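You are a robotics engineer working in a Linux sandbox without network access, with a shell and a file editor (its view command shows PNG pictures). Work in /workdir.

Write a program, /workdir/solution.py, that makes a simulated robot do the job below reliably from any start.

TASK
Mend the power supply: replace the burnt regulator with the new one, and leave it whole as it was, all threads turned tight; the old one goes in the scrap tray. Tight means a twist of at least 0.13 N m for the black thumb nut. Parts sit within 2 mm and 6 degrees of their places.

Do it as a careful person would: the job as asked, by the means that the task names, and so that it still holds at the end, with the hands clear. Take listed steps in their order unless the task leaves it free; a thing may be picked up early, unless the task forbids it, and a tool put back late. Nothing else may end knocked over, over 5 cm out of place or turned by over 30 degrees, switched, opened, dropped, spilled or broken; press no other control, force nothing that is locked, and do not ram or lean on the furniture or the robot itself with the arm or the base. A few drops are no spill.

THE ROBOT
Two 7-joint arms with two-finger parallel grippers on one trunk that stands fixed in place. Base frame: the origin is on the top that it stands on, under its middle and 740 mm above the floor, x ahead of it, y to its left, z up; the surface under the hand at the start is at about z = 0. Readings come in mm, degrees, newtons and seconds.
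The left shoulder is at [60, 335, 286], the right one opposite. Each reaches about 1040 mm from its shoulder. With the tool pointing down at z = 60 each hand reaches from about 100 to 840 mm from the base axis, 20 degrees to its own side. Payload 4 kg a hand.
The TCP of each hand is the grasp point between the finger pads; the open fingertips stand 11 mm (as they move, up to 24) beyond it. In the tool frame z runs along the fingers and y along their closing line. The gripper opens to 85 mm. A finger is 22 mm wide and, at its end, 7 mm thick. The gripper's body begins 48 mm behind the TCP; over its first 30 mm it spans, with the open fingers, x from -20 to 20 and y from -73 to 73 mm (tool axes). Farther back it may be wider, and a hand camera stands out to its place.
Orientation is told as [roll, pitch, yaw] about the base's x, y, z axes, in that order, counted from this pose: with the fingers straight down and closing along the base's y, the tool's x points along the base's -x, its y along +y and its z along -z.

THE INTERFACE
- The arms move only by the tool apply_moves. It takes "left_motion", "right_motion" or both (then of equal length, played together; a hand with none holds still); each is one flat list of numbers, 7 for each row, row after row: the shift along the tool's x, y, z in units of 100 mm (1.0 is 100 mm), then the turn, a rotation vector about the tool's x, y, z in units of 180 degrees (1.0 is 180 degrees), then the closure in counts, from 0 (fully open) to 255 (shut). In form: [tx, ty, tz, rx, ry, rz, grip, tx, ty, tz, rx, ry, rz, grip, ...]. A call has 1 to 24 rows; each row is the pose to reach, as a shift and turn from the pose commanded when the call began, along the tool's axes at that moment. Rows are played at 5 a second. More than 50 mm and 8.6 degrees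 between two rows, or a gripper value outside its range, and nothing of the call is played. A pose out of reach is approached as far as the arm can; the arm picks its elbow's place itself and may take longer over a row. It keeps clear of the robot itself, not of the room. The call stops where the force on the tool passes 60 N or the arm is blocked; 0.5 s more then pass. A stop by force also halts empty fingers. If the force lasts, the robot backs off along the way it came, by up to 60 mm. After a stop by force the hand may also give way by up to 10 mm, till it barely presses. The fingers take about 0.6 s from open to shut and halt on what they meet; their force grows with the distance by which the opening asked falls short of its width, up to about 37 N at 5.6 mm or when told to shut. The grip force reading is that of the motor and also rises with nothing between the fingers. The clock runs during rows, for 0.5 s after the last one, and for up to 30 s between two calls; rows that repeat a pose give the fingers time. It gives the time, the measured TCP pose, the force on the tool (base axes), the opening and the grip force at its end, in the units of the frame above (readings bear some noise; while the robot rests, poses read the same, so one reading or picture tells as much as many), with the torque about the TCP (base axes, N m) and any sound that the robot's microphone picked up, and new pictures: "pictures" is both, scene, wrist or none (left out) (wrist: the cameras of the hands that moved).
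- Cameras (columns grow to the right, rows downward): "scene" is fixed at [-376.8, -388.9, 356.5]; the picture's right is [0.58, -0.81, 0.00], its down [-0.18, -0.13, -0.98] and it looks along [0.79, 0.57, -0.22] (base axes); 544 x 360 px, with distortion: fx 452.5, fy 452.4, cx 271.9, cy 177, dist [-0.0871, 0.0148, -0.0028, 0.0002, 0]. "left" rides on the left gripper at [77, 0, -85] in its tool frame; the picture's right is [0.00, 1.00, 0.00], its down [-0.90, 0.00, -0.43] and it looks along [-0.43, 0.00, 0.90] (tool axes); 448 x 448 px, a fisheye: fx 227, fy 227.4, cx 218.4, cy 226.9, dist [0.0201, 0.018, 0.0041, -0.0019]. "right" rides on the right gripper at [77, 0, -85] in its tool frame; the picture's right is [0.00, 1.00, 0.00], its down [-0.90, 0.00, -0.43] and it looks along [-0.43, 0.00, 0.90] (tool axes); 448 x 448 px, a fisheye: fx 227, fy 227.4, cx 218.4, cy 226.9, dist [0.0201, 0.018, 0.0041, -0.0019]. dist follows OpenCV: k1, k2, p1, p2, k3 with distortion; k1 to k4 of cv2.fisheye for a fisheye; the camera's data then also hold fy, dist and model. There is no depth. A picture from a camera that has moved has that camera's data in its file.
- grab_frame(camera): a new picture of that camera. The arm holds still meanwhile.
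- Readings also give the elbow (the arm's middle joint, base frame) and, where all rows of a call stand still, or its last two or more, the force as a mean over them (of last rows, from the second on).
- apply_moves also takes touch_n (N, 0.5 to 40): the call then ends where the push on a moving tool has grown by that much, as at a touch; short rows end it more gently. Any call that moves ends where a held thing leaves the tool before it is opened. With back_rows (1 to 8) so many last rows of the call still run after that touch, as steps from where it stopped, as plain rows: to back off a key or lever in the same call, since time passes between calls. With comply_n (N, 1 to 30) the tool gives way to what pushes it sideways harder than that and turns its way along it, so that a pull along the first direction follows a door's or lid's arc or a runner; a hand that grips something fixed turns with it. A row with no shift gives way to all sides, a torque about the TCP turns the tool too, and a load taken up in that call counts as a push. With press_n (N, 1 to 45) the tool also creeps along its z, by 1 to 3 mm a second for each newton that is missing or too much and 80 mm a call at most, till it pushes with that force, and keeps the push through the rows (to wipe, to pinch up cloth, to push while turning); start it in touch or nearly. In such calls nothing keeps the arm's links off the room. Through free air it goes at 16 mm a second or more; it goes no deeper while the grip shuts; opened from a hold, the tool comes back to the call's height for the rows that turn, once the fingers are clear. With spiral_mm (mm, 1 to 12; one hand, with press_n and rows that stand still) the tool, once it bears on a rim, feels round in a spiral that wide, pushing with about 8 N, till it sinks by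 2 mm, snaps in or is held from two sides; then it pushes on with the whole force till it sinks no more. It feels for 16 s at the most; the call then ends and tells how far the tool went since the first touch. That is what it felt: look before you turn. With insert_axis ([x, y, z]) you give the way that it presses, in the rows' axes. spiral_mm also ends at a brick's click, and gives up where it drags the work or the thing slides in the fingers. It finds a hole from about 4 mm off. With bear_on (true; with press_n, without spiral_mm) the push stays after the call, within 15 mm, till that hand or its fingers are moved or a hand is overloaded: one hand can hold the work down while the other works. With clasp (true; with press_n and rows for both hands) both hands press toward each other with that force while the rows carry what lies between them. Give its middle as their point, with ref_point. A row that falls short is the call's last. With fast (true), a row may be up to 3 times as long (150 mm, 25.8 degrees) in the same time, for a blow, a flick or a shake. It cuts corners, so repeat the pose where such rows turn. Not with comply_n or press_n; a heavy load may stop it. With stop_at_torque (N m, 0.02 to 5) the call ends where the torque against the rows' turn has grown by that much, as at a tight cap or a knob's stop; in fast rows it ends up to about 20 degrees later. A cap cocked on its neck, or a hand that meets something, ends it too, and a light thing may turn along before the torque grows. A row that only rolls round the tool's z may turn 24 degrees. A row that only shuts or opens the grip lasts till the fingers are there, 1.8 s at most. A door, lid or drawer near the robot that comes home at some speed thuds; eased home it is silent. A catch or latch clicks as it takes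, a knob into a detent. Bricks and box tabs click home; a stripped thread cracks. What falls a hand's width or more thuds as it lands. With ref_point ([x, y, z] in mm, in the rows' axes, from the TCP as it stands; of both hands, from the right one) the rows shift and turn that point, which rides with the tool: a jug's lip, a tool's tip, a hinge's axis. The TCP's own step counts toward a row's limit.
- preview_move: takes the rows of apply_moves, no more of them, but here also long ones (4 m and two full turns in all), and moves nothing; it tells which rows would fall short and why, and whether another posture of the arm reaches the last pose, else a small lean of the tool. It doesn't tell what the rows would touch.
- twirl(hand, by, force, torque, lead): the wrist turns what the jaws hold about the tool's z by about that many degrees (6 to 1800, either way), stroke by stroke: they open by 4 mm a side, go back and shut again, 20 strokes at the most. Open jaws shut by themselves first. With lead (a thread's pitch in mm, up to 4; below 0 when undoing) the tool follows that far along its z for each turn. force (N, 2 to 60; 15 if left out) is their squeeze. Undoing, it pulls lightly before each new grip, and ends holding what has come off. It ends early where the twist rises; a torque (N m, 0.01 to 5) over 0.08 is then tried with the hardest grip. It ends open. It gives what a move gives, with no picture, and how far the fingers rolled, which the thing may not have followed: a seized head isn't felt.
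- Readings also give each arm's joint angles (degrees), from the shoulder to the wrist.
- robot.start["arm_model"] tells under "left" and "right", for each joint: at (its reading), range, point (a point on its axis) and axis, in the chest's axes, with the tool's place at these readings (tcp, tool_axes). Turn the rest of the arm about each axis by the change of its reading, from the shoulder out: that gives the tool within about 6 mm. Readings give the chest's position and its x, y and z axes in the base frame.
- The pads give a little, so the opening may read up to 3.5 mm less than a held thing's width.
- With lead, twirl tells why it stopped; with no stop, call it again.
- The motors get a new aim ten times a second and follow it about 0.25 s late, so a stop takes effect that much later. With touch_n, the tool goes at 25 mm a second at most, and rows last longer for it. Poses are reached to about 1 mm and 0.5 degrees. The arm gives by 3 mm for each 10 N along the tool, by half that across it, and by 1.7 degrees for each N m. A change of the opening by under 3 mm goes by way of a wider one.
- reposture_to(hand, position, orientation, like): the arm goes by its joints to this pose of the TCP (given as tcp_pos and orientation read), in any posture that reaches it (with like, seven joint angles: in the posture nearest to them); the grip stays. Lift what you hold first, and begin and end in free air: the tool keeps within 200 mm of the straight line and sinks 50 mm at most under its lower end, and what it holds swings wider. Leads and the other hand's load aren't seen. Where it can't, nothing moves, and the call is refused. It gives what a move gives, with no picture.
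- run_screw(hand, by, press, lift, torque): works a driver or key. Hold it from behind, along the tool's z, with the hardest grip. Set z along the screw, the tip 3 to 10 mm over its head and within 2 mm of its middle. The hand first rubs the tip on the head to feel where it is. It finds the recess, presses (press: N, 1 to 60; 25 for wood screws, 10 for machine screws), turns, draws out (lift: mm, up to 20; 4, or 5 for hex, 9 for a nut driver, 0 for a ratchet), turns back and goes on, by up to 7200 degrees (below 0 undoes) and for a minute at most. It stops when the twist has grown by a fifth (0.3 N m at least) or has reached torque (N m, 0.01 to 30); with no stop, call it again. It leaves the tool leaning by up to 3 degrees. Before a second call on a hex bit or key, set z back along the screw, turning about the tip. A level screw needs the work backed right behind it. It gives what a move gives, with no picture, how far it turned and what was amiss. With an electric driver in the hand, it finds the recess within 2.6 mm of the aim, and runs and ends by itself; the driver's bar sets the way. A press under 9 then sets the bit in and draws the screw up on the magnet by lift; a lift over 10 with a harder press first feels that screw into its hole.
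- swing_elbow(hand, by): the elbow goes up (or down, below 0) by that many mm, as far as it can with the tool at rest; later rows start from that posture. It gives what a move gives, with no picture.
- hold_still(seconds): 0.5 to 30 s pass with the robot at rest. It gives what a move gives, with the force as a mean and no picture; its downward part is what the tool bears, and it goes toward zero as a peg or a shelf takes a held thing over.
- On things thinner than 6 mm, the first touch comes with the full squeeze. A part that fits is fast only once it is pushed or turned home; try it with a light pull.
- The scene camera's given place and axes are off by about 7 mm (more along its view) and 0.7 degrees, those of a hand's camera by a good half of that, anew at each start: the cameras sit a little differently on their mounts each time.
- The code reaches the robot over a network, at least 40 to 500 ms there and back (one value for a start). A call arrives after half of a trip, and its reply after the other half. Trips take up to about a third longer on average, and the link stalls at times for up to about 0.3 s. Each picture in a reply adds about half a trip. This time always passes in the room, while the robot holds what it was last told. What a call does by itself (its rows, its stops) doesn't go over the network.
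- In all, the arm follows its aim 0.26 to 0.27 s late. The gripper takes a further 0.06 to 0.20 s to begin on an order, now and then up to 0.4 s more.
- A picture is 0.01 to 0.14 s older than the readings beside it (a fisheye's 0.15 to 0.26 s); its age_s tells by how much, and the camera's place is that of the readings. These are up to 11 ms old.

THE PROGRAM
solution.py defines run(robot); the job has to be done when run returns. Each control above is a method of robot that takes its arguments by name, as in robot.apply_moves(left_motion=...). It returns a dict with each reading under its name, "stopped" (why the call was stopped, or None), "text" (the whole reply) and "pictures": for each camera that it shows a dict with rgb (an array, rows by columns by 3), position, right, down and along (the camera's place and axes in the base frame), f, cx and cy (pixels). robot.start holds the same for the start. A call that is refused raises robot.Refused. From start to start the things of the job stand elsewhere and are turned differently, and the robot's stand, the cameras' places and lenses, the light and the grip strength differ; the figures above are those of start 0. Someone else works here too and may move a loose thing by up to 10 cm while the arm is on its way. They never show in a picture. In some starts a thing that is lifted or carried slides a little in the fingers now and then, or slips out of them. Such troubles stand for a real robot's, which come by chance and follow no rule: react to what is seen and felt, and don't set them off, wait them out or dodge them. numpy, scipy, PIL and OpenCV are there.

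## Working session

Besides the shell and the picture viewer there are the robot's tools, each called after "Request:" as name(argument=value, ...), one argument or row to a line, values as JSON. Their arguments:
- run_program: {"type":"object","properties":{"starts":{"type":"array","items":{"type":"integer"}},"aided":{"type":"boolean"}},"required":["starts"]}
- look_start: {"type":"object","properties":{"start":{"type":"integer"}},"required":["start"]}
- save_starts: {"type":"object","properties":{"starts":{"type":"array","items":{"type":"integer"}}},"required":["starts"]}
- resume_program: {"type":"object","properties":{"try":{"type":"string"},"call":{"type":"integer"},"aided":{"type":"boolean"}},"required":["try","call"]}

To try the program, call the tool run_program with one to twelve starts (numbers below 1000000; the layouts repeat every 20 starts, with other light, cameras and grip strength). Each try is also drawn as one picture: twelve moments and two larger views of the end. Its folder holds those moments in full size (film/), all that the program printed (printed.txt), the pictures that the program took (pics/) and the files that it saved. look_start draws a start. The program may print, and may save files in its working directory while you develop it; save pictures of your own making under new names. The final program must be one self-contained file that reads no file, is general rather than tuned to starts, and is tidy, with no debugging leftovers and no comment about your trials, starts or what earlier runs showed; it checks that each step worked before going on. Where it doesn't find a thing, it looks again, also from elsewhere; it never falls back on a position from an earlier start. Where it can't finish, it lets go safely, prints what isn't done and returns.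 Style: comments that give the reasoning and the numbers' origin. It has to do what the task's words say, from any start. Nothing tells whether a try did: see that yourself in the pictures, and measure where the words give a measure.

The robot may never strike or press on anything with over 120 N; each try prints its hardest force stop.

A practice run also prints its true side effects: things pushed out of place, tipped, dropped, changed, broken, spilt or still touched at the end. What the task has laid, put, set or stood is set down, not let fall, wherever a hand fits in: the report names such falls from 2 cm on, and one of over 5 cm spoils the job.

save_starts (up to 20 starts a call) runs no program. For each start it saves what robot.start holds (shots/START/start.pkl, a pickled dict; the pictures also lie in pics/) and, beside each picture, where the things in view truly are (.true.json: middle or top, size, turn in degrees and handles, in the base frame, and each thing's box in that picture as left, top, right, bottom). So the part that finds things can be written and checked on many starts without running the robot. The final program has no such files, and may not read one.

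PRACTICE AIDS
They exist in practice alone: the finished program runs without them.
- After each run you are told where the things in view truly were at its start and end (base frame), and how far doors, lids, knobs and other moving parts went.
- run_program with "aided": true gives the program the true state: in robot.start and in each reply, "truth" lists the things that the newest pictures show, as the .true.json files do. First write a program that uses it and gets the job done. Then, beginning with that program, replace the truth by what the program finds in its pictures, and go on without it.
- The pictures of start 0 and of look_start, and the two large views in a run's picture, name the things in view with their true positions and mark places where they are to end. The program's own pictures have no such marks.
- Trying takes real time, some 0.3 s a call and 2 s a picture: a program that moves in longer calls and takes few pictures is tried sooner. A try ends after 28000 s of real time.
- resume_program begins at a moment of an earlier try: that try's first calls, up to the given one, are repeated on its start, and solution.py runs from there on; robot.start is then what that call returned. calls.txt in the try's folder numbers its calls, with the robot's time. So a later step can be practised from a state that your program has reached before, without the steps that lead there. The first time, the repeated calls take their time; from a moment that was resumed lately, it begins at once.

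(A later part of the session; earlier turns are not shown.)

```bash
cd /workdir; cat dev/p2_things.py
```

```text
# --------------------------------------------------------------------------
# The things of the job. Sizes were measured by fitting edges to close pictures from several
# sides. A thing's origin is under its middle; all parts sit in the case with its x along theirs.
# --------------------------------------------------------------------------

DOWN = (0.0, 0.0, -1.0)


class Thing:
    """size: half length, half width, height. patch: a prism of one tint by which it is picked out,
    as (tint, half length, half width, lower z, upper z). It looks alike when turned by symmetry."""

    symmetry = 180
    lost = False  # it has fallen, and pose is where it was let go

    def __init__(self):
        self.pose = None
        self.shape = Shape()
        self.outline(self.shape)

    def recognise(self, view, T):
        """The pose of a fitted look-alike if it is this thing, turned as near as may be to its last."""
        turn = 0 if self.pose is None else wrap(yaw_of(self.pose) - yaw_of(T))
        return T @ pose(yaw=self.symmetry * round(turn / self.symmetry))


class Part(Thing):
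    """seat: its place in the case. width: between the fingers, which close along its y turned by
    grip_yaw, their tips that high above its foot. lead: how far above the seat it meets its guides."""

    grip_yaw = 0
    play_in_hand = (6, 0.5, 6, 0.5, 5, 0.5)  # the pads hold its y, and its turns about x and z
    seated = False

    def grips(self):
        """The tool's possible poses in the part's frame."""
        return [tool_pose((0, 0, self.tips + tip_reach(self.width)), self.grip_yaw + turn)
                for turn in range(0, 360, 180 if self.symmetry >= 90 else 45)]


class Nut(Part):
    size, patch, symmetry = (11.5, 11.5, 12), ("dark", 10, 10, 4, 11), 1
    width, tips, lead = 22, 2.5, 7
    play_in_hand = (1, 1, 5, 0, 0, 0)  # too little of it shows for more
    risen, tried = 0.0, False  # how far it is up its stud, and whether it has been set on it before

    def __init__(self, name, x):
        super().__init__()
        self.name, self.seat = name, (x, 0, 103)

    def outline(self, shape):
        shape.circle(0, 0, 11, 11.2, lean=-75, shade=-1)  # black all over: only its skyline shows
        shape.circle(0, 0, 4, 11.2, lean=90, shade=-1)
        shape.circle(0, 0, 12, 2.2, shade=-1)
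        shape.block(7.5, 7.5, 1, 11)


class Cover(Part):
    name, size, patch = "cover", (66, 38, 72), ("dark", 66, 38, 3, 54)
    seat, width, grip_yaw, tips, lead = (0, 0, 48), 12, 90, 57.5, 12  # held by its handle
    play_in_hand = (0.5, 6, 6, 5, 1, 0.5)

    def outline(self, shape):
        shape.rectangle(65.9, 37.9, 55, step=4)
        shape.rectangle(65.9, 37.9, 0, face=DOWN, step=4)
        shape.rectangle(5.7, 23.3, 68.6, shade=-1, margin=4)
        for side in (-1, 1):
            shape.circle(52 * side, 0, 55, 2.8, shade=-1)
            for x in side * np.array([12, 18, 24, 30]):  # the air slots
                shape.line((x + 1.46, -20, 55), (x + 1.46, 20, 55), shade=-1, step=9)
                shape.line((x - 1.46, 20, 55), (x - 1.46, -20, 55), shade=-1, step=9)
        shape.block(65, 37, 0.5, 54.5)
        shape.block(5, 22, 55, 70)


class Fan(Part):
    name, size, patch, symmetry = "fan", (25, 25, 15), ("solid", 25, 25, 1, 14), 90
    seat, width, tips, lead = (0, 0, 83), 50, 3, 7

    def outline(self, shape):
        shape.rectangle(24.9, 24.9, 15, margin=5)
        shape.rectangle(24.9, 24.9, 0, face=DOWN, margin=5)
        shape.circle(0, 0, 15, 9.6, shade=1)  # the label
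        shape.circle(0, 0, 15, 22.5, shade=-1, step=5)
        for x in (-20, 20):
            for y in (-20, 20):
                shape.circle(x, y, 15, 1.8, shade=-1)
        shape.block(24, 24, 0.5, 14.5)


class Sink(Part):
    name, size, patch = "heat sink", (39, 25, 28), ("solid", 39, 25, 0, 5)
    seat, width, tips, lead = (0, 0, 62), 50, 3, 13

    def outline(self, shape):
        for side in (-1, 1):
            shape.line((39 * side, -25, 5.3), (39 * side, 25, 5.3), UP, (side, 0, 0), margin=4, step=2)
            shape.circle(32 * side, 0, 5.3, 2.6, shade=-1)
            shape.line((-22, 25 * side, 20), (22, 25 * side, 20), (0, -side, 0), (0, -side, 0), step=4)
            for end in (-1, 1):
                shape.line((27 * end, 25 * side, 5.3), (36 * end, 25 * side, 5.3), UP, (0, side, 0), margin=0)
        for x in range(-24, 25, 4):  # the fins' tops
            shape.line((x + 1, -12, 20.3), (x + 1, 12, 20.3), shade=1, margin=0, step=24)
            shape.line((x - 1, 12, 20.3), (x - 1, -12, 20.3), shade=1, margin=0, step=24)
        shape.block(38.5, 24.5, 0.5, 4.5)
        shape.block(24.5, 24.5, 4, 20)


class Regulator(Part):
    size, patch = (20, 18, 14), ("pale", 20, 18, 14, 14)
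    seat, width, tips, lead = (0, 0, 48), 36, 6.8, 6  # the tips stay above the socket's 5.6 mm rim

    def __init__(self, burnt):
        super().__init__()
        self.name, self.burnt = "burnt regulator" if burnt else "new regulator", burnt

    def outline(self, shape):
        shape.rectangle(20, 18, 14, shade=1, margin=3, step=2)
        shape.rectangle(20, 17.5, 0, face=DOWN, margin=4, step=4)
        shape.block(19.5, 17, 0.5, 13.5)

    def recognise(self, view, T):
        """The burnt one has a brown stain. The new one's bold line of print lies on its +y side."""
        x, y = np.meshgrid(np.arange(-13.0, 14), np.arange(-13.0, 14))
        rgb = view.colours(view.project(apply(T, np.dstack([x, y, 0 * x + 14])))) + 6
        brown = np.log(rgb[..., 0] / rgb[..., 2])
        if (np.percentile(brown, 90) - np.percentile(brown, 10) > 0.3) != self.burnt:
            return None
        grey = rgb.mean(2)
        ink = 1 - grey / ndimage.grey_closing(grey, size=(11, 11))
        return T if ink[np.abs(y - 5) < 4].mean() > ink[np.abs(y + 5) < 4].mean() else T @ pose(yaw=180)


class Tray(Thing):
    name, size, patch = "scrap tray", (60, 50, 26), ("red", 59, 49, 3, 25)
    floor = 4

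    def outline(self, shape):
        shape.rectangle(59.8, 49.4, 25.4, margin=12, step=4)


class Case(Thing):
    """The case with the parts that are seated in it; their poses follow its own."""

    name, size = "power supply", (86, 68, 120)

    def __init__(self, parts):
        self.parts, self.pose = parts, None
        self.rebuild()

    def rebuild(self):
        self.shape = shape = Shape()
        shape.block(84, 54, 0, 44)
        for side in (-1, 1):
            # Rounded edges and the black rails show sharply only as skylines, on their far sides.
            inward_x, inward_y = [(-side, 0, 0)] * 2, [(0, -side, 0)] * 2
            shape.line((85.9 * side, -48, 45.3), (85.9 * side, 48, 45.3), *inward_x, step=5)
            shape.line((-78, 55.9 * side, 45.3), (78, 55.9 * side, 45.3), *inward_y, step=5)
            shape.line((62.6 * side, -33 * side, 61), (62.6 * side, 33 * side, 61), *inward_x, shade=-1)
            shape.line((56 * side, 33.8 * side, 48.7), (-56 * side, 33.8 * side, 48.7), shade=-1, step=4)  # the board
            shape.circle(52 * side, 0, 110, 1.6, shade=1)  # a stud's tip
            shape.block(1.5, 1.5, 48, 108, x=52 * side)
            shape.block(1.2, 35, 46, 59, x=61.3 * side)
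            for y in (-22, 22):  # the capacitors' bright tops
                shape.circle(49.5 * side, y, 67.2, 5, shade=1)
                shape.block(4.5, 4.5, 48, 66, x=49.5 * side, y=y)
        inside = [part for part in self.parts if part.seated]
        for part in inside:
            shape.join(part.shape, part.seat)
        closed = any(isinstance(part, Cover) for part in inside)
        self.patch = ("dark", 66, 38, 51, 102) if closed else ("solid", 86, 56, 3, 45)

    def seat_of(self, part):
        return self.pose @ pose(part.seat)

    def find_front(self, views):
        """Turn the pose so that the knob and the two terminals stick out at -y, as they do."""
        def controls_seen(T):
            hits = 0
            for x, tint in ((14, "dark"), (48, "red"), (66, "dark")):
                points = apply(T, [(x + dx, y, 24) for dx in (-2, 0, 2) for y in (-60, -62, -64)])
                hits += sum((view.has_tint(points, tint) & view.sees(points, self, [(self.shape, T)])).sum() for view in views)
            return hits

        self.pose = max((self.pose, self.pose @ pose(yaw=180)), key=controls_seen)


# --------------------------------------------------------------------------
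# The bench: finding things on it, and room for the hand and for parts
# --------------------------------------------------------------------------

CELL = 3.0
CORNER = np.array([-120.0, -640.0])  # the mapped part of the bench spans what the arms can work on
CELLS = np.stack(np.meshgrid(np.arange(CORNER[0], 640, CELL), np.arange(CORNER[1], 640, CELL), indexing="ij"), -1)


def cells_at(z):
    return np.dstack([CELLS, np.full(CELLS.shape[:2], float(z))])


def search(view, thing, count=4):
    """The likeliest upright poses of a thing: where a patch of its size and tint has a border of another.

    A prism's footprint is what shows its tint both at its lower and at its upper level.
    """
    tint, half_x, half_y, *levels = thing.patch
    shown = np.minimum(*[view.sees(points, but=thing) * (2.0 * view.has_tint(points, tint) - 1)
                         for points in map(cells_at, levels)])
    span = int((np.hypot(half_x, half_y) + 9) / CELL)
    x, y = CELL * np.mgrid[-span:span + 1, -span:span + 1]
    yaws = np.arange(0, thing.symmetry, 7.5)
    scores = []
    for yaw in np.radians(yaws):
        out = np.maximum(np.abs(x * np.cos(yaw) + y * np.sin(yaw)) - half_x, np.abs(y * np.cos(yaw) - x * np.sin(yaw)) - half_y)
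        inside, border = out < -1, (out > 2) & (out < 9)
        scores.append(cv2.filter2D(shown, -1, (inside / inside.sum() - border / border.sum()) / 2))
    score, best_yaw = np.max(scores, 0), yaws[np.argmax(scores, 0)]
    poses = []
    while len(poses) < count and score.max() > 0.5:
        cell = np.unravel_index(score.argmax(), score.shape)
        poses.append(pose((*CELLS[cell], 0), best_yaw[cell]))
        score[np.linalg.norm(CELLS - CELLS[cell], axis=-1) < half_x + half_y] = 0
    return poses


def on_mat(view, thing, T):
    """Whether a fair share of the thing's surroundings is mat, unlike those of the leaflet's drawings."""
    at = np.linspace(0, 2 * np.pi, 40)
    ring = apply(upright(T), (np.hypot(*thing.size[:2]) + 10) * np.stack([np.cos(at), np.sin(at), 0 * at], 1))
    return view.has_tint(ring, "mat").mean() > 0.25


class Bench:
    """Where the mat was bare when last seen. What is neither bare nor a known thing counts as tall."""

    def __init__(self):
        self.bare = np.zeros(CELLS.shape[:2], bool)

    def update(self, view):
        points, eye = cells_at(0), view.camera()[:3, 3]
        steep = np.linalg.norm(CELLS - eye[:2], axis=-1) < 1.5 * eye[2]  # flatter rays land too vaguely
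        seen = view.sees(points) & steep
        self.bare[seen] = view.has_tint(points, "mat")[seen]

    def room(self, things):
        """A function that tells how far points are, on the level, from anything that reaches up to them."""
        unknown, height = ~self.bare, np.zeros(self.bare.shape)
        for thing in things:
            out = (np.abs(apply(inv(upright(thing.pose)), cells_at(0))[..., :2]) - thing.size[:2]).max(-1)
            height[out < 0] = np.maximum(height[out < 0], thing.size[2])
            unknown &= out > 15 + 0.3 * thing.size[2]  # it accounts for the blur and shadow around it too
        height[ndimage.binary_opening(unknown, iterations=2, border_value=1)] = np.inf
        levels = np.array([0, 32, 80, 125])  # above the bench, the low parts, the cover and the case
        distance = np.stack([CELL * ndimage.distance_transform_edt(height <= level) for level in levels])

        def room_at(points):
            cell = np.clip(np.round((points[..., :2] - CORNER) / CELL).astype(int), 0, np.array(height.shape) - 1)
            level = np.maximum(np.searchsorted(levels, points[..., 2]) - 1, 0)
            return distance[level, cell[..., 0], cell[..., 1]]

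        return room_at
```

```bash
cd /workdir; cat dev/p3_arm.py; cat dev/z_debug.py; cat dev/build.sh
```

```text
# --------------------------------------------------------------------------
# An arm
# --------------------------------------------------------------------------

CARRY = 135  # the lowest point of the hand or its load travels at this height: 15 mm over the case's handle
ROW_UNITS = np.array([100, 100, 100, 180, 180, 180])


class Upset(Exception):
    """A step went otherwise than planned; it is worth looking again and repeating it."""


class Failed(Exception):
    """The job cannot be finished."""


class Arm:
    """Moves are given in the base frame. Rows count from the commanded pose, which is not read
    back, so aim keeps an estimate of it. A held part is in part, its pose in the tool frame in held."""

    def __init__(self, robot, side):
        self.robot, self.side = robot, side
        self.sign = 1 if side == "left" else -1
        self.shoulder = np.array([60.0, 335.0 * self.sign])
        self.mount, self.mat, self.calibrated = np.zeros(6), None, False
        self.part = self.held = None
        self._read(robot.start)
        self.aim, self.opening = self.tool, 85

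    def _read(self, reply):
        self.reply = reply
        self.tool = tool_pose(self.reading("tcp_pos"), 0)
        self.tool[:3, :3] = Rotation.from_euler("xyz", self.reading("orientation"), degrees=True).as_matrix() @ TOOL_DOWN
        self.gap = self.reading("finger_gap")

    def reading(self, name):
        return self.reply[f"{self.side}_{name}"]

    # ---- where the arm can go ----

    def bearing(self, xy):
        out = np.asarray(xy)[..., :2] - self.shoulder
        return np.degrees(np.arctan2(out[..., 1], out[..., 0]))

    def strain(self, xy):
        """How far a place lies outside the ring round the shoulder in which the hand works with ease.
        Pointing down at the bench, it reaches from about 240 to 720 mm."""
        return np.maximum(np.abs(np.linalg.norm(np.asarray(xy)[..., :2] - self.shoulder, axis=-1) - 470) - 170, 0)

    def facing(self, xyz, turn):
        """The tool pointing down with the wrist at a turn: 0 has the camera away from the shoulder."""
        return tool_pose(xyz, self.bearing(xyz) + 180 + turn)

    def turn_at(self, T, near=0.0):
        return near + wrap(yaw_of(T) - self.bearing(T[:2, 3]) - 180 - near)

    def _way(self, stops, step, turn_step):
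        """Poses from the aim through the stops. The wrist never turns through the end of its range,
        and straight lines are bent away from the shoulder where they would come too near it."""
        poses, start = [], self.aim
        turn = self.turn_at(start, near=-self.sign * self.reading("joint angles")[6])
        for goal in stops:
            a, b = start[:3, 3], goal[:3, 3]
            nearest = min(np.linalg.norm(p[:2] - self.shoulder) for p in (a, b))

            def points(count):
                line = np.linspace(a, b, count + 1)
                out = line[:, :2] - self.shoulder
                line[:, :2] = self.shoulder + out * np.maximum(nearest / np.linalg.norm(out, axis=1, keepdims=True), 1)
                return line

            end_turn = self.turn_at(goal, near=0.1 * turn)  # a little slack, so that noise cannot cost a full turn
            sweep = end_turn - turn + self.bearing(b) - self.bearing(a)
            lean_a, lean_b = (untwist(inv(tool_pose(T[:3, 3], yaw_of(T))) @ T) for T in (start, goal))
            length = 20 * np.linalg.norm(np.diff(points(20), axis=0), axis=1).max()
            count = int(max(length / step, (abs(sweep) + np.linalg.norm(lean_b - lean_a)) / turn_step)) + 1
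            for share, point in zip(np.linspace(0, 1, count + 1)[1:], points(count)[1:]):
                poses.append(tool_pose(point, yaw_of(start) + share * sweep) @ twist(lean_a + share * (lean_b - lean_a)))
            start, turn = goal, end_turn
        return poses

    def above(self, T, z=0.0):
        """T raised to the travelling height, and to z at least."""
        hang = self.held[2, 3] if self.part else 24
        return shifted(T, dz=max(0, max(z, CARRY + hang) - T[2, 3]))

    def reaches(self, *goals):
        """Whether the hand can travel to these poses in turn. A move would just fall short, unannounced."""
        stops = [self.aim]
        for goal in goals:
            stops += [self.above(stops[-1], goal[2, 3]), self.above(goal, stops[-1][2, 3]), goal]
        reply = self.robot.preview_move(**self._rows(self._way(stops[1:], 250, 100)))
        return "every row is in reach" in reply["text"]

    # ---- moves ----

    def _rows(self, poses):
        closure = round((85 - self.opening) * 3)
        rows = [(*untwist(inv(self.aim) @ T) / ROW_UNITS, closure) for T in poses]
        return {f"{self.side}_motion": [float(number) for row in rows for number in row]}

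    def _play(self, poses, **options):
        """Play the rows, and tell whether they all ran. A load that is lost on the way is an upset."""
        for first in range(0, len(poses), 24):
            self._read(self.robot.apply_moves(**self._rows(poses[first:first + 24]), **options))
            stopped = self.reply["stopped"]
            self.aim = self.tool if stopped else poses[first:first + 24][-1]
            if self.part and (self.gap < self.part.width - 5 or "left the tool" in (stopped or "")):
                part, self.part = self.part, None
                part.pose, part.lost = self.tool @ self.held, True
                raise Upset(f"the {part.name} slipped out")
            if stopped:
                return False
        return True

    def _arrive(self, goal):
        """The joints stick and slip, which scatters each arrival by 0.8 mm. So the reading corrects
        the estimate of the commanded pose by half only."""
        for _ in range(3):
            miss = untwist(inv(goal) @ self.tool)
            if np.linalg.norm(miss[:3]) < 8 and np.linalg.norm(miss[3:]) < 3:
                self.aim = goal @ twist(miss / 2)
                return
            self._play([self.aim])
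        self.aim = self.tool
        raise Upset("the hand fell short of its goal")

    def go(self, goal, step=40):
        if not self._play(self._way([goal], step, 8) + [goal]):
            raise Upset("the hand was stopped")
        self._arrive(goal)

    def align(self, goal, tolerance=0.6):
        """Nudge the hand until it stands on the goal, or as near as four arrivals bring it."""
        for _ in range(4):
            miss = untwist(inv(goal) @ self.tool)
            if np.hypot(*miss[:2]) < tolerance and abs(miss[2]) < 1.2 and np.abs(miss[3:]).max() < 0.7:
                return
            self.go(goal, step=5)

    def rise(self, z=0.0):
        goal = self.above(self.aim, z)
        if goal[2, 3] > self.aim[2, 3] + 3:
            self.go(goal, step=12 if self.part else 25)

    def travel(self, goal):
        """Up, across, and down to the goal's place, but not below the travelling height."""
        self.rise(goal[2, 3])
        self.go(self.above(goal, self.aim[2, 3]), step=30 if self.part else 40)
        if self.aim[2, 3] > self.above(goal)[2, 3] + 3:
            self.go(self.above(goal))

    def feel(self, goal, step=2, force=4):
        """Move until something is touched, and tell whether it was. The stop comes 0.25 s late, so
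        rows of 2 mm keep the push under 12 N; longer rows (25 mm/s) are for ways that should be free."""
        touched = not self._play(self._way([goal], step, 4), touch_n=force)
        if not touched:
            self._arrive(goal)
        return touched

    def descend(self, goal):
        if self.feel(goal, step=15, force=6):
            raise Upset("something is in the way")

    def spiral(self):
        """Press on and feel round for the hole; 4 mm is well over the error of the aim."""
        self._play([self.aim] * 3, press_n=10, spiral_mm=4)
        self.aim = self.tool

    def roll(self, angle, rise=0.0, step=23.5, **options):
        """Turn about the tool's own axis, counter-clockwise from above; tell whether it ran to its end."""
        shares = np.linspace(0, 1, int(abs(angle) / step) + 2)[1:]
        return self._play([self.aim @ pose((0, 0, -rise * share), -angle * share) for share in shares], **options)

    def pull(self, rise):
        """Rise by so much, and tell how hard the hand is then held back."""
        self._play([shifted(self.aim, dz=rise)] * 3)
        return -self.reply.get(f"{self.side}_mean force", self.reading("ft_force"))[2]

    def open(self, opening):
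        self.opening = opening
        self._play([self.aim])

    def close_on(self, part):
        self.open(0)
        if abs(self.gap - part.width) > 3.5:  # the pads give by up to that much
            self.open(part.width + 14)
            raise Upset(f"the fingers missed the {part.name}")

    def picture(self):
        """A picture is up to 0.26 s older than the place given with it, so the arm must be at rest."""
        for _ in range(4):
            before = self.tool
            self._play([self.aim])
            if np.abs(untwist(inv(before) @ self.tool) * [1, 1, 1, 3, 3, 3]).max() < 0.8:
                break
        return self.robot.grab_frame(camera=self.side)["pictures"][self.side]

    def park(self):
        """Beside the robot, clear of the other arm's work and above all that stands on the bench."""
        self.travel(self.facing((300, 560 * self.sign, 340), 0))


# ======================= development only =======================
import builtins, pickle, time, os, traceback
_log=open('log.txt','w'); _S=dict(n=0,t=0,truth=[],pic=None,t0=time.time(),base=0)
def log(*a): builtins.print(f"[{_S['n']} {_S['t']:.0f}]",*a,file=_log); _log.flush()
def print(*a): builtins.print(f"[{_S['n']}]",*a); log('PRINT',*a)
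def P(T): return None if T is None else ' '.join(f'{v:.1f}' for v in np.r_[T[:3,3],yaw_of(T),tilt_of(T)])
class Spy:
    def __init__(s,r): s._r=r; s.start=r.start; s.Refused=r.Refused
    def __getattr__(s,name):
        f=getattr(s._r,name)
        def g(**k):
            _S['n']+=1
            try: r=f(**k)
            except s.Refused as e: log('REFUSED',name,e); raise
            _S['t']=r.get('t',_S['t'])
            if name=='grab_frame': _S['truth']=r.get('truth',[])
            if name=='preview_move' and 'every row' not in r['text']: log('  preview',r['text'][:170])
            if name=='apply_moves':
                side='left' if 'left_motion' in k else 'right'; o={a:b for a,b in k.items() if not a.endswith('motion')}
                extra=[l for l in r['text'].split('\n') if not l.startswith(('left','right','chest','t:','stopped'))]
                if r['stopped'] or extra or 'spiral_mm' in o or 'stop_at_torque' in o:
                    log('  move',o,r[side+'_tcp_pos'],r[side+'_orientation'],'F',r[side+'_ft_force'],'T',r[side+'_torque'],'gap',r[side+'_finger_gap'],(r['stopped'] or '')[:75],*extra)
            return r
        return g
_NAMES={'power supply':'power supply case','new regulator':'regulator','cover':'supply cover','fan':'cooling fan','first nut':'black thumb nut','second nut':'black thumb nut'}
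def tru(thing,T):
    c=[t for t in _S['truth'] if t['name']==_NAMES.get(thing.name,thing.name) and 'centre' in t]
    if not c or T is None: return ''
    t=min(c,key=lambda t:np.hypot(*(T[:2,3]-t['centre'][:2]))); xy=np.array(t['centre'][:2])
    if thing.name=='power supply': xy=xy+6*np.array([-np.sin(np.radians(t['yaw'])),np.cos(np.radians(t['yaw']))])
    return f"TRUE {xy.round(1)} z{t['foot_top_z'][0]} y{t['yaw']} t{t['tilt']}"
def _wrap(cls,name,after):
    f=getattr(cls,name)
    def g(s,*a,**k):
        r=f(s,*a,**k); after(s,r,*a,**k); return r
    setattr(cls,name,g)
_bf=best_fit
def best_fit(*a,**k):
    r=_bf(*a,**k); _S['fit']=r; return r
_wrap(Job,'track',lambda s,r,v,t: t.pose is not None and log(' track',t.name,r,f"{_S['fit'].score:.2f}" if 'fit' in _S else '',P(t.pose),tru(t,t.pose)))
_sp=Job.spot
def _spot(s,v,t):
    before=t.pose; r=_sp(s,v,t)
    if not r or before is None or apart(before,t.pose)>8: log(' spot',t.name,r,P(t.pose),tru(t,t.pose))
    return r
Job.spot=_spot
_wrap(Job,'measure',lambda s,r,v: log(' measure',s.arm.part.name,f"{_S['fit'].score:.2f}",'held',s.arm.held[:3,3].round(1),P(s.arm.tool@s.arm.held),tru(s.arm.part,s.arm.tool@s.arm.held)))
_wrap(Job,'calibrate',lambda s,r,t: log(' calibrated',s.arm.side,s.arm.mount.round(2),P(t.pose),[round(fit([v],t,t.pose,reaches=(2,)).score,2) for v in r]))
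_wrap(Job,'free_spot',lambda s,r,g: log(' free_spot',P(r)))
_wrap(Job,'take_hold',lambda s,r,p,g: log(' hold',p.name,s.arm.side,P(s.arm.tool),'turn',round(s.arm.turn_at(s.arm.tool)),'held',s.arm.held[:3,3].round(1),'gap',s.arm.gap,'F',s.arm.reading('ft_force')))
_wrap(Job,'longest_stroke',lambda s,r,n: log(' stroke',r))
_wrap(Job,'check_nut',lambda s,r,n: log(' check_nut'))
_wrap(Arm,'pull',lambda s,r,d: log('  pull',round(r,1),s.reading('tcp_pos'),s.reading('ft_force')))
_wrap(Arm,'park',lambda s,r: log(' parked',s.side))
_wrap(Job,'install',lambda s,r,p: log(' seated',p.name,f"{_S['fit'].score:.2f}",untwist(inv(s.case.seat_of(p))@_S['fit'].pose).round(1),tru(p,s.case.seat_of(p))))
def _dump(job,name):
    r=job.robot; job.robot=None
    for a in job.arms: a.robot=None; rep=a.reply; a.reply={k:v for k,v in rep.items() if k!='pictures'}
    def flat(o): return {k:v for k,v in o.__dict__.items() if k not in('shape','parts','part')}
    d=dict(n=_S['n'],arms=[flat(a) for a in job.arms],part=[job.parts.index(a.part) if a.part else None for a in job.arms],arm=job.arms.index(job.arm) if job.arm else None,
           things=[flat(t) for t in (job.case,job.tray,*job.parts)],bare=np.packbits(job.bench.bare))
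    pickle.dump(d,open(name,'wb')); job.robot=r
    for a in job.arms: a.robot=r
def _load(job,name):
    d=pickle.load(open(name,'rb')); _S['n']=d['n']
    for a,x,p in zip(job.arms,d['arms'],d['part']):
        a.__dict__.update(x); a.robot=job.robot; a.part=None if p is None else job.parts[p]
    job.arm=job.arms[d['arm']]
    for t,x in zip((job.case,job.tray,*job.parts),d['things']): t.__dict__.update(x)
    job.case.rebuild(); job.bench.bare=np.unpackbits(d['bare'])[:job.bench.bare.size].reshape(job.bench.bare.shape).astype(bool)
_steps=Job.steps
def steps(s):
    all_=list(_steps(s))
    if RESUME: _load(s,RESUME[0])
    out=[]
    for i,(name,f,a) in enumerate(all_):
        if (RESUME and i<RESUME[1]) or i>LAST: continue
        def g(*a,i=i,name=name,f=f):
            log(f'STEP {i}',name,f'real {time.time()-_S["t0"]:.0f}'); _dump(s,f'state_{_S["n"]}_{i}.pkl'); return (HOOK.get(i) or f)(*((s,) if HOOK.get(i) else ()),*a)
        out.append((name,g,a))
    return out
Job.steps=steps
RESUME=None; LAST=99; HOOK={}
_run=run
def run(robot):
    try: _run(Spy(robot))
    except Exception: log(traceback.format_exc()); raise
    log('END real',round(time.time()-_S['t0']))
#!/bin/bash
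# build.sh [final | extra python lines]
cd /workdir/dev
if [ "$1" = final ]; then cat p[0-4]_*.py > ../solution.py; else cat p[0-4]_*.py z_debug.py > ../solution.py; echo "$1" >> ../solution.py; fi
python3 -m py_compile ../solution.py && (python3 -m pyflakes ../solution.py 2>/dev/null | head); wc -l ../solution.py
```

```bash
cd /workdir; sed -n 1,420p dev/p4_job.py
```

```text
# --------------------------------------------------------------------------
# The job
# --------------------------------------------------------------------------

SURE = 0.62  # true fits score 0.75 and more, chance ones seldom over 0.55
PLAY = 14  # the fingers open this much wider than a part
PITCH = 0.8  # of the studs' thread: a nut rises 5 mm in its six and a bit turns
THREAD = 5.0
TIGHT = 0.22  # N m, with a good margin over the 0.13 that is asked and the sensor's noise of 0.02


def hand_points(opening):
    """The outline of the open fingertips, their links, the gripper's body and the camera (tool frame)."""
    rims = [(11, opening / 2 + 8, tip_reach(opening)), (14, opening / 2 + 30, -15), (20, 73, -48)]
    points = [(sx * x, sy * y, z) for x, y, z in rims for sx in (-1, 1) for sy in (-1, 1)]
    return np.array(points + [(100, -25, -70), (100, 25, -70)])


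class Job:
    def __init__(self, robot):
        self.robot = robot
        self.arms = [Arm(robot, "right"), Arm(robot, "left")]
        self.arm = None
        self.nuts = [Nut("first nut", 52), Nut("second nut", -52)]
        self.stack = [Sink(), Fan(), Cover()]
        self.burnt, self.new, self.tray = Regulator(burnt=True), Regulator(burnt=False), Tray()
        self.parts = [self.burnt, self.new, *self.stack, *self.nuts]
        for part in self.parts:
            part.seated = part is not self.new
        self.case = Case(self.parts)
        self.bench = Bench()

    def steps(self):
        yield "look over the bench", self.survey, ()
        for part in self.nuts + self.stack[::-1]:
            yield f"take off the {part.name}", self.take_off, (part,)
        yield "put the burnt regulator in the scrap tray", self.scrap, ()
        for part in [self.new] + self.stack:
            yield f"fit the {part.name}", self.install, (part,)
        for nut in self.nuts:
            yield f"screw the {nut.name} tight", self.fasten, (nut,)

    def attempt(self, step, arguments):
        """Every step starts from what is known at the time, so after an upset it is simply called again."""
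        for _ in range(10):
            try:
                return step(*arguments)
            except Upset as upset:
                print(f"Trying again: {upset}.")
        raise Failed("the step went wrong ten times")

    # ---- seeing ----

    def things(self):
        """What stands on the bench, as far as is known. Seated and held parts have no pose of their own."""
        return [thing for thing in (self.case, self.tray, *self.parts) if thing.pose is not None]

    def view(self, arm, picture):
        hiders = {thing: (thing.shape, thing.pose) for thing in self.things()}
        hiders[arm] = (hand_shape(arm.gap), arm.tool)
        if arm.part:
            hiders[arm.part] = (arm.part.shape, arm.tool @ arm.held)
        view = View(picture, arm.mount, hiders, arm.mat)
        arm.mat = view.mat
        if arm.tool[2, 3] > CARRY:  # lower down, the hand's own shadow darkens the mat too much
            self.bench.update(view)
        return view

    def look(self):
        return self.view(self.arm, self.arm.picture())

    def track(self, view, thing):
        """Refit a thing near its last pose, and tell whether it is there."""
        if thing.pose is None or thing.lost:
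            return False
        flat = tilt_of(thing.pose) < 0.01
        found = best_fit(view, thing, thing.pose, (FLAT if view.mount.any() else ROUGH) if flat else FREE)
        T = thing.recognise(view, found.pose) if found.score > SURE else None
        if T is not None:
            thing.pose = upright(T, thing.pose[2, 3]) if flat else T
        return T is not None

    def spot(self, view, thing):
        """Find a thing in the picture, where it was or else anywhere; tell whether it was found."""
        if self.track(view, thing):
            return True
        spread = FLAT if view.mount.any() else ROUGH
        twins = [other for other in self.things() if type(other) is type(thing) and other is not thing]
        for guess in search(view, thing):
            starts = [fit([view], thing, guess @ pose(yaw=yaw), spread, reaches=(8, 4)).pose for yaw in (0, 90)]
            found = max((best_fit(view, thing, start, spread) for start in starts), key=lambda found: found.score)
            T = thing.recognise(view, found.pose) if found.score > SURE else None
            if T is not None and on_mat(view, thing, T) and all(apart(T, twin.pose) > 15 for twin in twins):
                thing.pose, thing.lost = upright(T), False
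                return True
        return False

    def find(self, thing):
        """Look for a thing from above its last place, then over the whole bench, with either arm."""
        for arm in self.free_arms():
            self.use(arm)
            stands = [tool_pose((x, y * arm.sign, 330), 90 * arm.sign) for x, y in ((290, 80), (240, -150), (400, 300))]
            if thing.pose is not None:
                stands = [arm.facing((*thing.pose[:2, 3], z), turn) for z, turn in ((200, -70), (270, 70))] + stands
            for stand in stands:
                if arm.reaches(stand):
                    arm.travel(stand)
                    if self.spot(self.look(), thing):
                        return
        raise Failed(f"the {thing.name} is nowhere to be seen")

    def sight(self, thing):
        """Check from here that a thing is where the step was planned for, and return the picture."""
        planned, view = thing.pose, self.look()
        if not self.spot(view, thing):
            self.find(thing)
        elif apart(planned, thing.pose) < 20 and abs(wrap(yaw_of(planned) - yaw_of(thing.pose))) < 15:
            return view
        raise Upset(f"the {thing.name} was not where it was last seen")

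    def measure(self, view):
        """Refit the held part. It can slide down and sideways and tip between the pads, but no more."""
        arm, part = self.arm, self.arm.part
        found = best_fit(view, part, arm.tool @ arm.held, part.play_in_hand, drops=(0, 3, 6))
        if found.score > 0.5:
            arm.held = inv(arm.tool) @ found.pose

    def calibrate(self, thing):
        """Find the camera's true place on the hand: only then do views from all round agree on a thing."""
        arm, views, poses = self.arm, [], []
        for turn, z in ((-120, 270), (-40, 185), (40, 270), (120, 185)):
            stand = arm.facing((*thing.pose[:2, 3], z), turn)
            if arm.reaches(stand):
                arm.travel(stand)
                views.append(self.sight(thing))
                poses.append((thing.pose, arm.tool))
        if len(views) < 3:
            raise Upset(f"the hand cannot look all round the {thing.name}")
        # A first guess: the camera's sideways error shifts each view's result along the hand's axes.
        system = np.vstack([np.hstack([np.eye(2), -tool[:2, :2]]) for _, tool in poses])
        x, y, *error = np.linalg.lstsq(system, np.concatenate([T[:2, 3] for T, _ in poses]), rcond=None)[0]
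        arm.mount[:3] += views[-1].given[:3, :3].T @ arm.tool[:3, :3] @ np.r_[error, 0]
        found = fit(views, thing, pose((x, y, 0), yaw_of(thing.pose)), reaches=(6, 4, 2.5, 2), calibrate=True)
        if min(fit([view], thing, found.pose, (0.3, 0.3, 0, 0, 0, 0.2), (2,)).score for view in views) < SURE:
            arm.mount[:] = 0
            raise Upset("the views do not agree")
        thing.pose, arm.calibrated = found.pose, True
        return views

    # ---- choosing arms, grips and spots ----

    def free_arms(self):
        """The arms that may work next, the working one first."""
        return [self.arm] + [arm for arm in self.arms if arm is not self.arm and not self.arm.part]

    def use(self, arm):
        if arm is not self.arm:
            next(other for other in self.arms if other is not arm).park()
            self.arm = arm

    def handiest(self, routes, opening):
        """Of several sequences of tool poses, the one in reach with the easiest wrist and the most room."""
        room, points = self.bench.room(self.things()), hand_points(opening)

        def cost(route):
            turns = np.abs([self.arm.turn_at(T) for T in route])
            cramped = sum(np.maximum(15 - room(apply(T, points)), 0).sum() for T in route)
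            return (0.1 * turns + np.maximum(turns - 100, 0)).sum() + 3 * cramped

        return next((route for route in sorted(routes, key=cost)[:6] if self.arm.reaches(*route)), None)

    def free_spot(self, goal):
        """A pose on the bench for the held part: near the case, with room for it and the hand. If it
        is to go on to a goal out of this arm's reach, where the other arm reaches, and turned its way."""
        arm, part = self.arm, self.arm.part
        held = inv(upright(arm.tool @ arm.held)) @ tool_pose(arm.tool[:3, 3], yaw_of(arm.tool))
        held[:3, 3] = part.grips()[0][:3, 3]
        foot = [(x * part.size[0], y * part.size[1], 0) for x in np.linspace(-1, 1, 9) for y in np.linspace(-1, 1, 5)]
        points = np.vstack([foot, apply(held, hand_points(part.width + PLAY))])
        room = self.bench.room(self.things())
        places = CELLS[::4, ::4].reshape(-1, 2)
        places = places[sum(each.strain(places) for each in (self.arms if goal is not None else [arm])) == 0]
        spots = []
        for turn in (-120, -60, 0, 60, 120):
            for place in places:
                T = upright(arm.facing((*place, 0), turn) @ inv(held))
                clear = room(apply(T, points)).min()
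                if clear >= 12:
                    cost = apart(T, self.case.pose) + 5 * max(45 - clear, 0) + 0.3 * abs(turn)
                    spots.append((cost + (0 if goal is None else abs(wrap(yaw_of(goal) - yaw_of(T)))), T))
        for _, T in sorted(spots, key=lambda spot: spot[0])[:200:10]:
            if arm.reaches(T @ held):
                return T
        raise Failed(f"there is no room on the bench for the {part.name}")

    # ---- picking up and setting down ----

    def pose_of(self, part):
        return self.case.seat_of(part) if part.seated else part.pose

    def choose_grip(self, part, goals):
        """Take the arm and the grip that reach both the part and a goal, or failing that the part."""
        for wanted in ([[goal] for goal in goals], [[]]):
            for arm in self.free_arms():
                routes = [[T @ grip for T in (self.pose_of(part), *goal)] for grip in part.grips() for goal in wanted]
                if routes and max(arm.strain(T[:2, 3]) for T in routes[0]) < 90:
                    self.use(arm)
                    route = self.handiest(routes, part.width + PLAY)
                    if route:
                        return inv(self.pose_of(part)) @ route[0]
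        raise Failed(f"the {part.name} is out of reach")

    def reach_round(self, part, grip):
        """Bring the open fingers round a part, checking on the way down that it is still there."""
        arm, thing = self.arm, self.case if part.seated else part
        arm.opening = part.width + PLAY
        arm.travel(self.pose_of(part) @ grip)
        self.sight(thing)
        arm.descend(shifted(self.pose_of(part) @ grip, dz=part.size[2] - part.tips + 12))
        before = self.pose_of(part)
        if not self.track(self.look(), thing) or np.abs(untwist(inv(before) @ self.pose_of(part))).max() > 6:
            raise Upset(f"the {thing.name} has moved")
        arm.align(shifted(self.pose_of(part) @ grip, dz=part.size[2] - part.tips + 12), tolerance=1.5)
        arm.descend(self.pose_of(part) @ grip)

    def take_hold(self, part, grip):
        """Note that the fingers hold the part. They have centred and squared it between them."""
        arm = self.arm
        miss = untwist(inv(self.pose_of(part) @ grip) @ arm.tool)
        arm.part, arm.held = part, inv(grip @ twist(miss * [1, 0, 1, 0, 1, 0]))
        part.pose, part.seated = None, False
        self.case.rebuild()

    def pick(self, part, goals=()):
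        if part.lost:
            self.find(part)
        grip = self.choose_grip(part, goals)
        if not self.arm.calibrated:
            self.calibrate(self.case if part.seated else part)
        self.reach_round(part, grip)
        self.arm.align(self.pose_of(part) @ grip, tolerance=0.6 if part.seated or isinstance(part, Nut) else 1.2)
        self.arm.close_on(part)
        self.take_hold(part, grip)

    def bring(self, part, goals):
        """Carry a part to above the handiest of its goal poses, and return that one. What one arm
        cannot do alone goes by way of a spot on the bench."""
        if self.arm.part is not part:
            self.pick(part, goals)
        self.arm.rise()
        route = self.handiest([[goal @ inv(self.arm.held)] for goal in goals], part.width + PLAY)
        if route is None:
            self.set_aside(goals[0])
            raise Upset(f"the {part.name} needs another grip")
        self.arm.travel(route[0])
        return route[0] @ self.arm.held

    def release(self, T):
        """Let go of the held part, which stands at T, and draw the hand straight up."""
        arm = self.arm
        part, arm.part = arm.part, None
        part.pose = T
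        arm.open(part.width + PLAY)
        arm.rise()

    def set_down(self, goal):
        arm, part = self.arm, self.arm.part
        arm.descend(shifted(goal, dz=12) @ inv(arm.held))
        if not arm.feel(shifted(goal, dz=-8) @ inv(arm.held)):
            raise Upset(f"nothing bears the {part.name}")
        self.release(upright(arm.tool @ arm.held, goal[2, 3]))
        self.sight(part)

    def set_aside(self, goal=None):
        arm = self.arm
        arm.rise()
        spot = self.free_spot(goal)
        for _ in range(3):  # the picture from above the spot may show that it is no longer free
            arm.travel(spot @ inv(arm.held))
            self.measure(self.look())
            foot = [(x * arm.part.size[0], y * arm.part.size[1], 0) for x in np.linspace(-1, 1, 9) for y in np.linspace(-1, 1, 5)]
            if self.bench.room(self.things())(apply(spot, foot)).min() >= 9:
                return self.set_down(spot)
            spot = self.free_spot(goal)
        raise Upset("the spots on the bench were taken")

    # ---- the nuts ----

    def longest_stroke(self, nut):
        """Half of the longest turn that the wrist can make over a nut's stud."""
        place = (self.case.seat_of(nut) @ nut.grips()[0])[:3, 3]
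        for arm in self.free_arms():
            self.use(arm)
            for half in (130, 100, 70, 45):
                if arm.reaches(arm.facing(place, -half), arm.facing(place, half)):
                    return half
        raise Failed(f"the wrist cannot turn the {nut.name}")

    def nut_grip(self, nut, turn, risen):
        """The tool's pose, in the frame of a nut's seat, when the nut has risen so far on its stud."""
        seat = self.case.seat_of(nut)
        return inv(seat) @ self.arm.facing((seat @ pose((0, 0, risen)) @ nut.grips()[0])[:3, 3], turn)

    def on_thread(self):
        """Pull at the gripped nut. The arm gives 3 mm for 10 N and scatters by 1 mm, so a thread
        that holds shows within 6 mm. Otherwise the nut is free, and has been lifted by that much."""
        return any(self.arm.pull(rise) > 2.5 for rise in (2, 2, 2))

    def unscrew(self, nut):
        half = self.longest_stroke(nut)
        arm = self.arm
        if not arm.calibrated:
            self.calibrate(self.case)
        lead = PITCH * 2 * half / 360
        self.reach_round(nut, self.nut_grip(nut, -half, nut.risen))
        for _ in range(int(2 * THREAD / lead)):
            arm.align(self.case.seat_of(nut) @ self.nut_grip(nut, -half, nut.risen), tolerance=1.0)
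            arm.close_on(nut)
            if not arm.roll(2 * half, rise=lead):
                arm.open(nut.width + PLAY)
                raise Upset("the hand was stopped")
            nut.risen = min(nut.risen + lead, THREAD)
            level = arm.aim[2, 3]
            if not self.on_thread():
                return self.take_hold(nut, self.nut_grip(nut, half, nut.risen + arm.tool[2, 3] - level))
            arm.open(nut.width + PLAY)
            arm.roll(-2 * half, rise=level - arm.aim[2, 3])
        raise Failed(f"the {nut.name} does not come off")

    def start_thread(self, nut):
        """Set a nut on its stud and turn it until the thread holds it; only then may the fingers open."""
        if self.arm.part is not nut:
            self.bring(nut, [self.case.seat_of(nut) @ pose(yaw=yaw) for yaw in range(0, 360, 45)])
        arm, half = self.arm, self.longest_stroke(nut)
        turned = upright(self.case.seat_of(nut) @ self.nut_grip(nut, half, 0) @ arm.held)
        self.aim_over_seat(nut, yaw_of(turned) - yaw_of(self.case.pose))
        if not arm.feel(shifted(arm.aim, dz=-nut.lead - 6)):
            raise Upset("the nut did not meet its stud")
        if nut.tried:
            arm.spiral()
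        nut.tried = True
        arm.roll(-2 * half, rise=-2 - PITCH * 2 * half / 360, stop_at_torque=TIGHT)
        if not self.on_thread():
            raise Upset("the thread did not catch")
        nut.seated, nut.risen, arm.part = True, THREAD - PITCH * 2 * half / 360, None
        self.case.rebuild()
        arm.open(nut.width + PLAY)
        return half

    def fasten(self, nut):
        if nut.seated:
            half = self.longest_stroke(nut)
            self.reach_round(nut, self.nut_grip(nut, half, nut.risen))
        else:
            half = self.start_thread(nut)
        arm, lead = self.arm, PITCH * 2 * half / 360
        for _ in range(int(2 * THREAD / lead)):
            self.regrip(nut, half)
            seated = not arm.roll(-2 * half, rise=-min(lead, nut.risen), stop_at_torque=0.1)
            nut.risen = max(nut.risen - lead, 0)
            arm.open(nut.width + PLAY)
            if seated:
                # The last twist goes slowly, so that the late stop does not overstrain the thread.
                self.regrip(nut, 30)
                tight = not arm.roll(-70, step=3, stop_at_torque=TIGHT)
                arm.open(nut.width + PLAY)
                if tight:
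                    return self.check_nut(nut)
        raise Failed(f"the {nut.name} does not get tight")

    def regrip(self, nut, turn):
        arm = self.arm
        goal = self.case.seat_of(nut) @ self.nut_grip(nut, turn, nut.risen)
        arm.roll(turn - arm.turn_at(arm.aim), rise=goal[2, 3] - arm.aim[2, 3])
        arm.align(goal, tolerance=1.0)
        arm.close_on(nut)

    def check_nut(self, nut):
        """A nut that binds before it is down on the cover is cross-threaded."""
        self.arm.rise()
        view = self.sight(self.case)
        del view.hiders[self.case]
        seat = self.case.seat_of(nut)
        found = max((fit([view], nut, shifted(seat, dz=dz), (0.3, 0.3, 5, 0, 0, 0)) for dz in (0, 2, 4)), key=lambda found: found.score)
        if found.pose[2, 3] - seat[2, 3] > 2.5:
            raise Failed(f"the {nut.name} binds before it is down")

    # ---- the steps ----

    def survey(self):
        wanted = (self.case, self.new, self.tray)
        if self.arm is None:
            for arm in self.arms:
                view = self.view(arm, self.robot.start["pictures"][arm.side])
                for thing in wanted:
                    if thing.pose is None:
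                        self.spot(view, thing)

        def effort(arm):
            """Most of the work is at the case, so that counts most."""
            return sum(weight * arm.strain(thing.pose[:2, 3]) for weight, thing in zip((3, 1, 1), wanted) if thing.pose is not None)

        for thing in wanted:
            if thing.pose is None:
                self.use(min(self.arms, key=effort))
                self.find(thing)
        self.use(min(self.arms, key=effort))
        self.case.find_front(self.calibrate(self.case))

    def take_off(self, part):
        if part.seated and isinstance(part, Nut):
            self.unscrew(part)
        elif part.seated:
            self.pick(part)
        elif self.arm.part is not part:
            self.find(part)
            if part.pose[2, 3] < 1:
                return
```

```bash
cd /workdir; sed -n '421,$p' dev/p4_job.py
```

```text
            self.pick(part)
        self.set_aside()

    def scrap(self):
        part, tray = self.burnt, self.tray
        if part.lost:
            self.find(part)
        if part.pose is None or np.any(np.abs(apply(inv(tray.pose), part.pose[:3, 3])[:2]) > (45, 35)):
            goal = self.bring(part, [tray.pose @ pose((0, 0, tray.floor), yaw) for yaw in range(0, 360, 45)])
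            self.measure(self.sight(tray))
            self.set_down(pose((*tray.pose[:2, 3], tray.floor), yaw_of(goal)))

    def aim_over_seat(self, part, yaw=0.0):
        """Bring the held part to just above its guides, measuring it and the case in the same pictures."""
        arm = self.arm

        def over_seat(clearance):
            return self.case.seat_of(part) @ pose((0, 0, part.lead + clearance), yaw) @ inv(arm.held)

        arm.travel(over_seat(0))
        self.measure(self.sight(self.case))
        arm.align(arm.above(over_seat(0)), tolerance=1.5)
        arm.descend(over_seat(9))
        view = self.look()
        self.track(view, self.case)  # the cover hides too much of the case; then the last fit stands
        self.measure(view)
        arm.align(over_seat(3))

    def install(self, part):
        self.bring(part, [self.case.seat_of(part)])
        arm = self.arm
        self.aim_over_seat(part)
        arm.feel(shifted(arm.aim, dz=-part.lead - 7))
        for spirals in range(3):  # the cover has two sets of guides: the rails, then the studs
            self.measure(self.look())
            if (arm.tool @ arm.held)[2, 3] < part.seat[2] + 2:
                break
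            if spirals == 2:
                raise Upset(f"the {part.name} does not go home")
            arm.spiral()
        self.release(arm.tool @ arm.held)
        view = self.sight(self.case)
        found = best_fit(view, part, self.case.seat_of(part), FREE, drops=(0, -4, -8))
        miss = untwist(inv(self.case.seat_of(part)) @ found.pose)
        if found.score < 0.5 or np.hypot(*miss[:2]) > 2 or miss[2] > 2.5 or np.abs(miss[3:]).max() > 4:
            part.pose, part.lost = found.pose, found.score < 0.5
            raise Upset(f"the {part.name} does not sit right")
        part.pose, part.seated = None, True
        self.case.rebuild()

    def let_go(self):
        """Leave the bench safe: set down what is held, and lift the hand clear."""
        arm = self.arm
        if arm.part:
            try:
                self.set_aside()
            except (Upset, Failed, self.robot.Refused):
                if arm.part:
                    arm.feel(shifted(arm.aim, dz=-(arm.tool @ arm.held)[2, 3] - 5), step=4)
                    self.release(arm.tool @ arm.held)
        arm.open(max(arm.opening, arm.gap + PLAY) if arm.gap < 60 else 85)
        arm.rise(280)


def run(robot):
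    job = Job(robot)
    to_do = list(job.steps())
    try:
        while to_do:
            job.attempt(*to_do[0][1:])
            del to_do[0]
        print("Done: the new regulator is in, the supply is closed, and the burnt one is in the scrap tray.")
    except (Failed, robot.Refused) as trouble:
        print(f"Stopped: {trouble}. Not done: {'; '.join(name for name, *_ in to_do)}.")
    try:
        job.let_go()
    except (Upset, robot.Refused) as trouble:
        print(f"The hand is not clear: {trouble}.")
```

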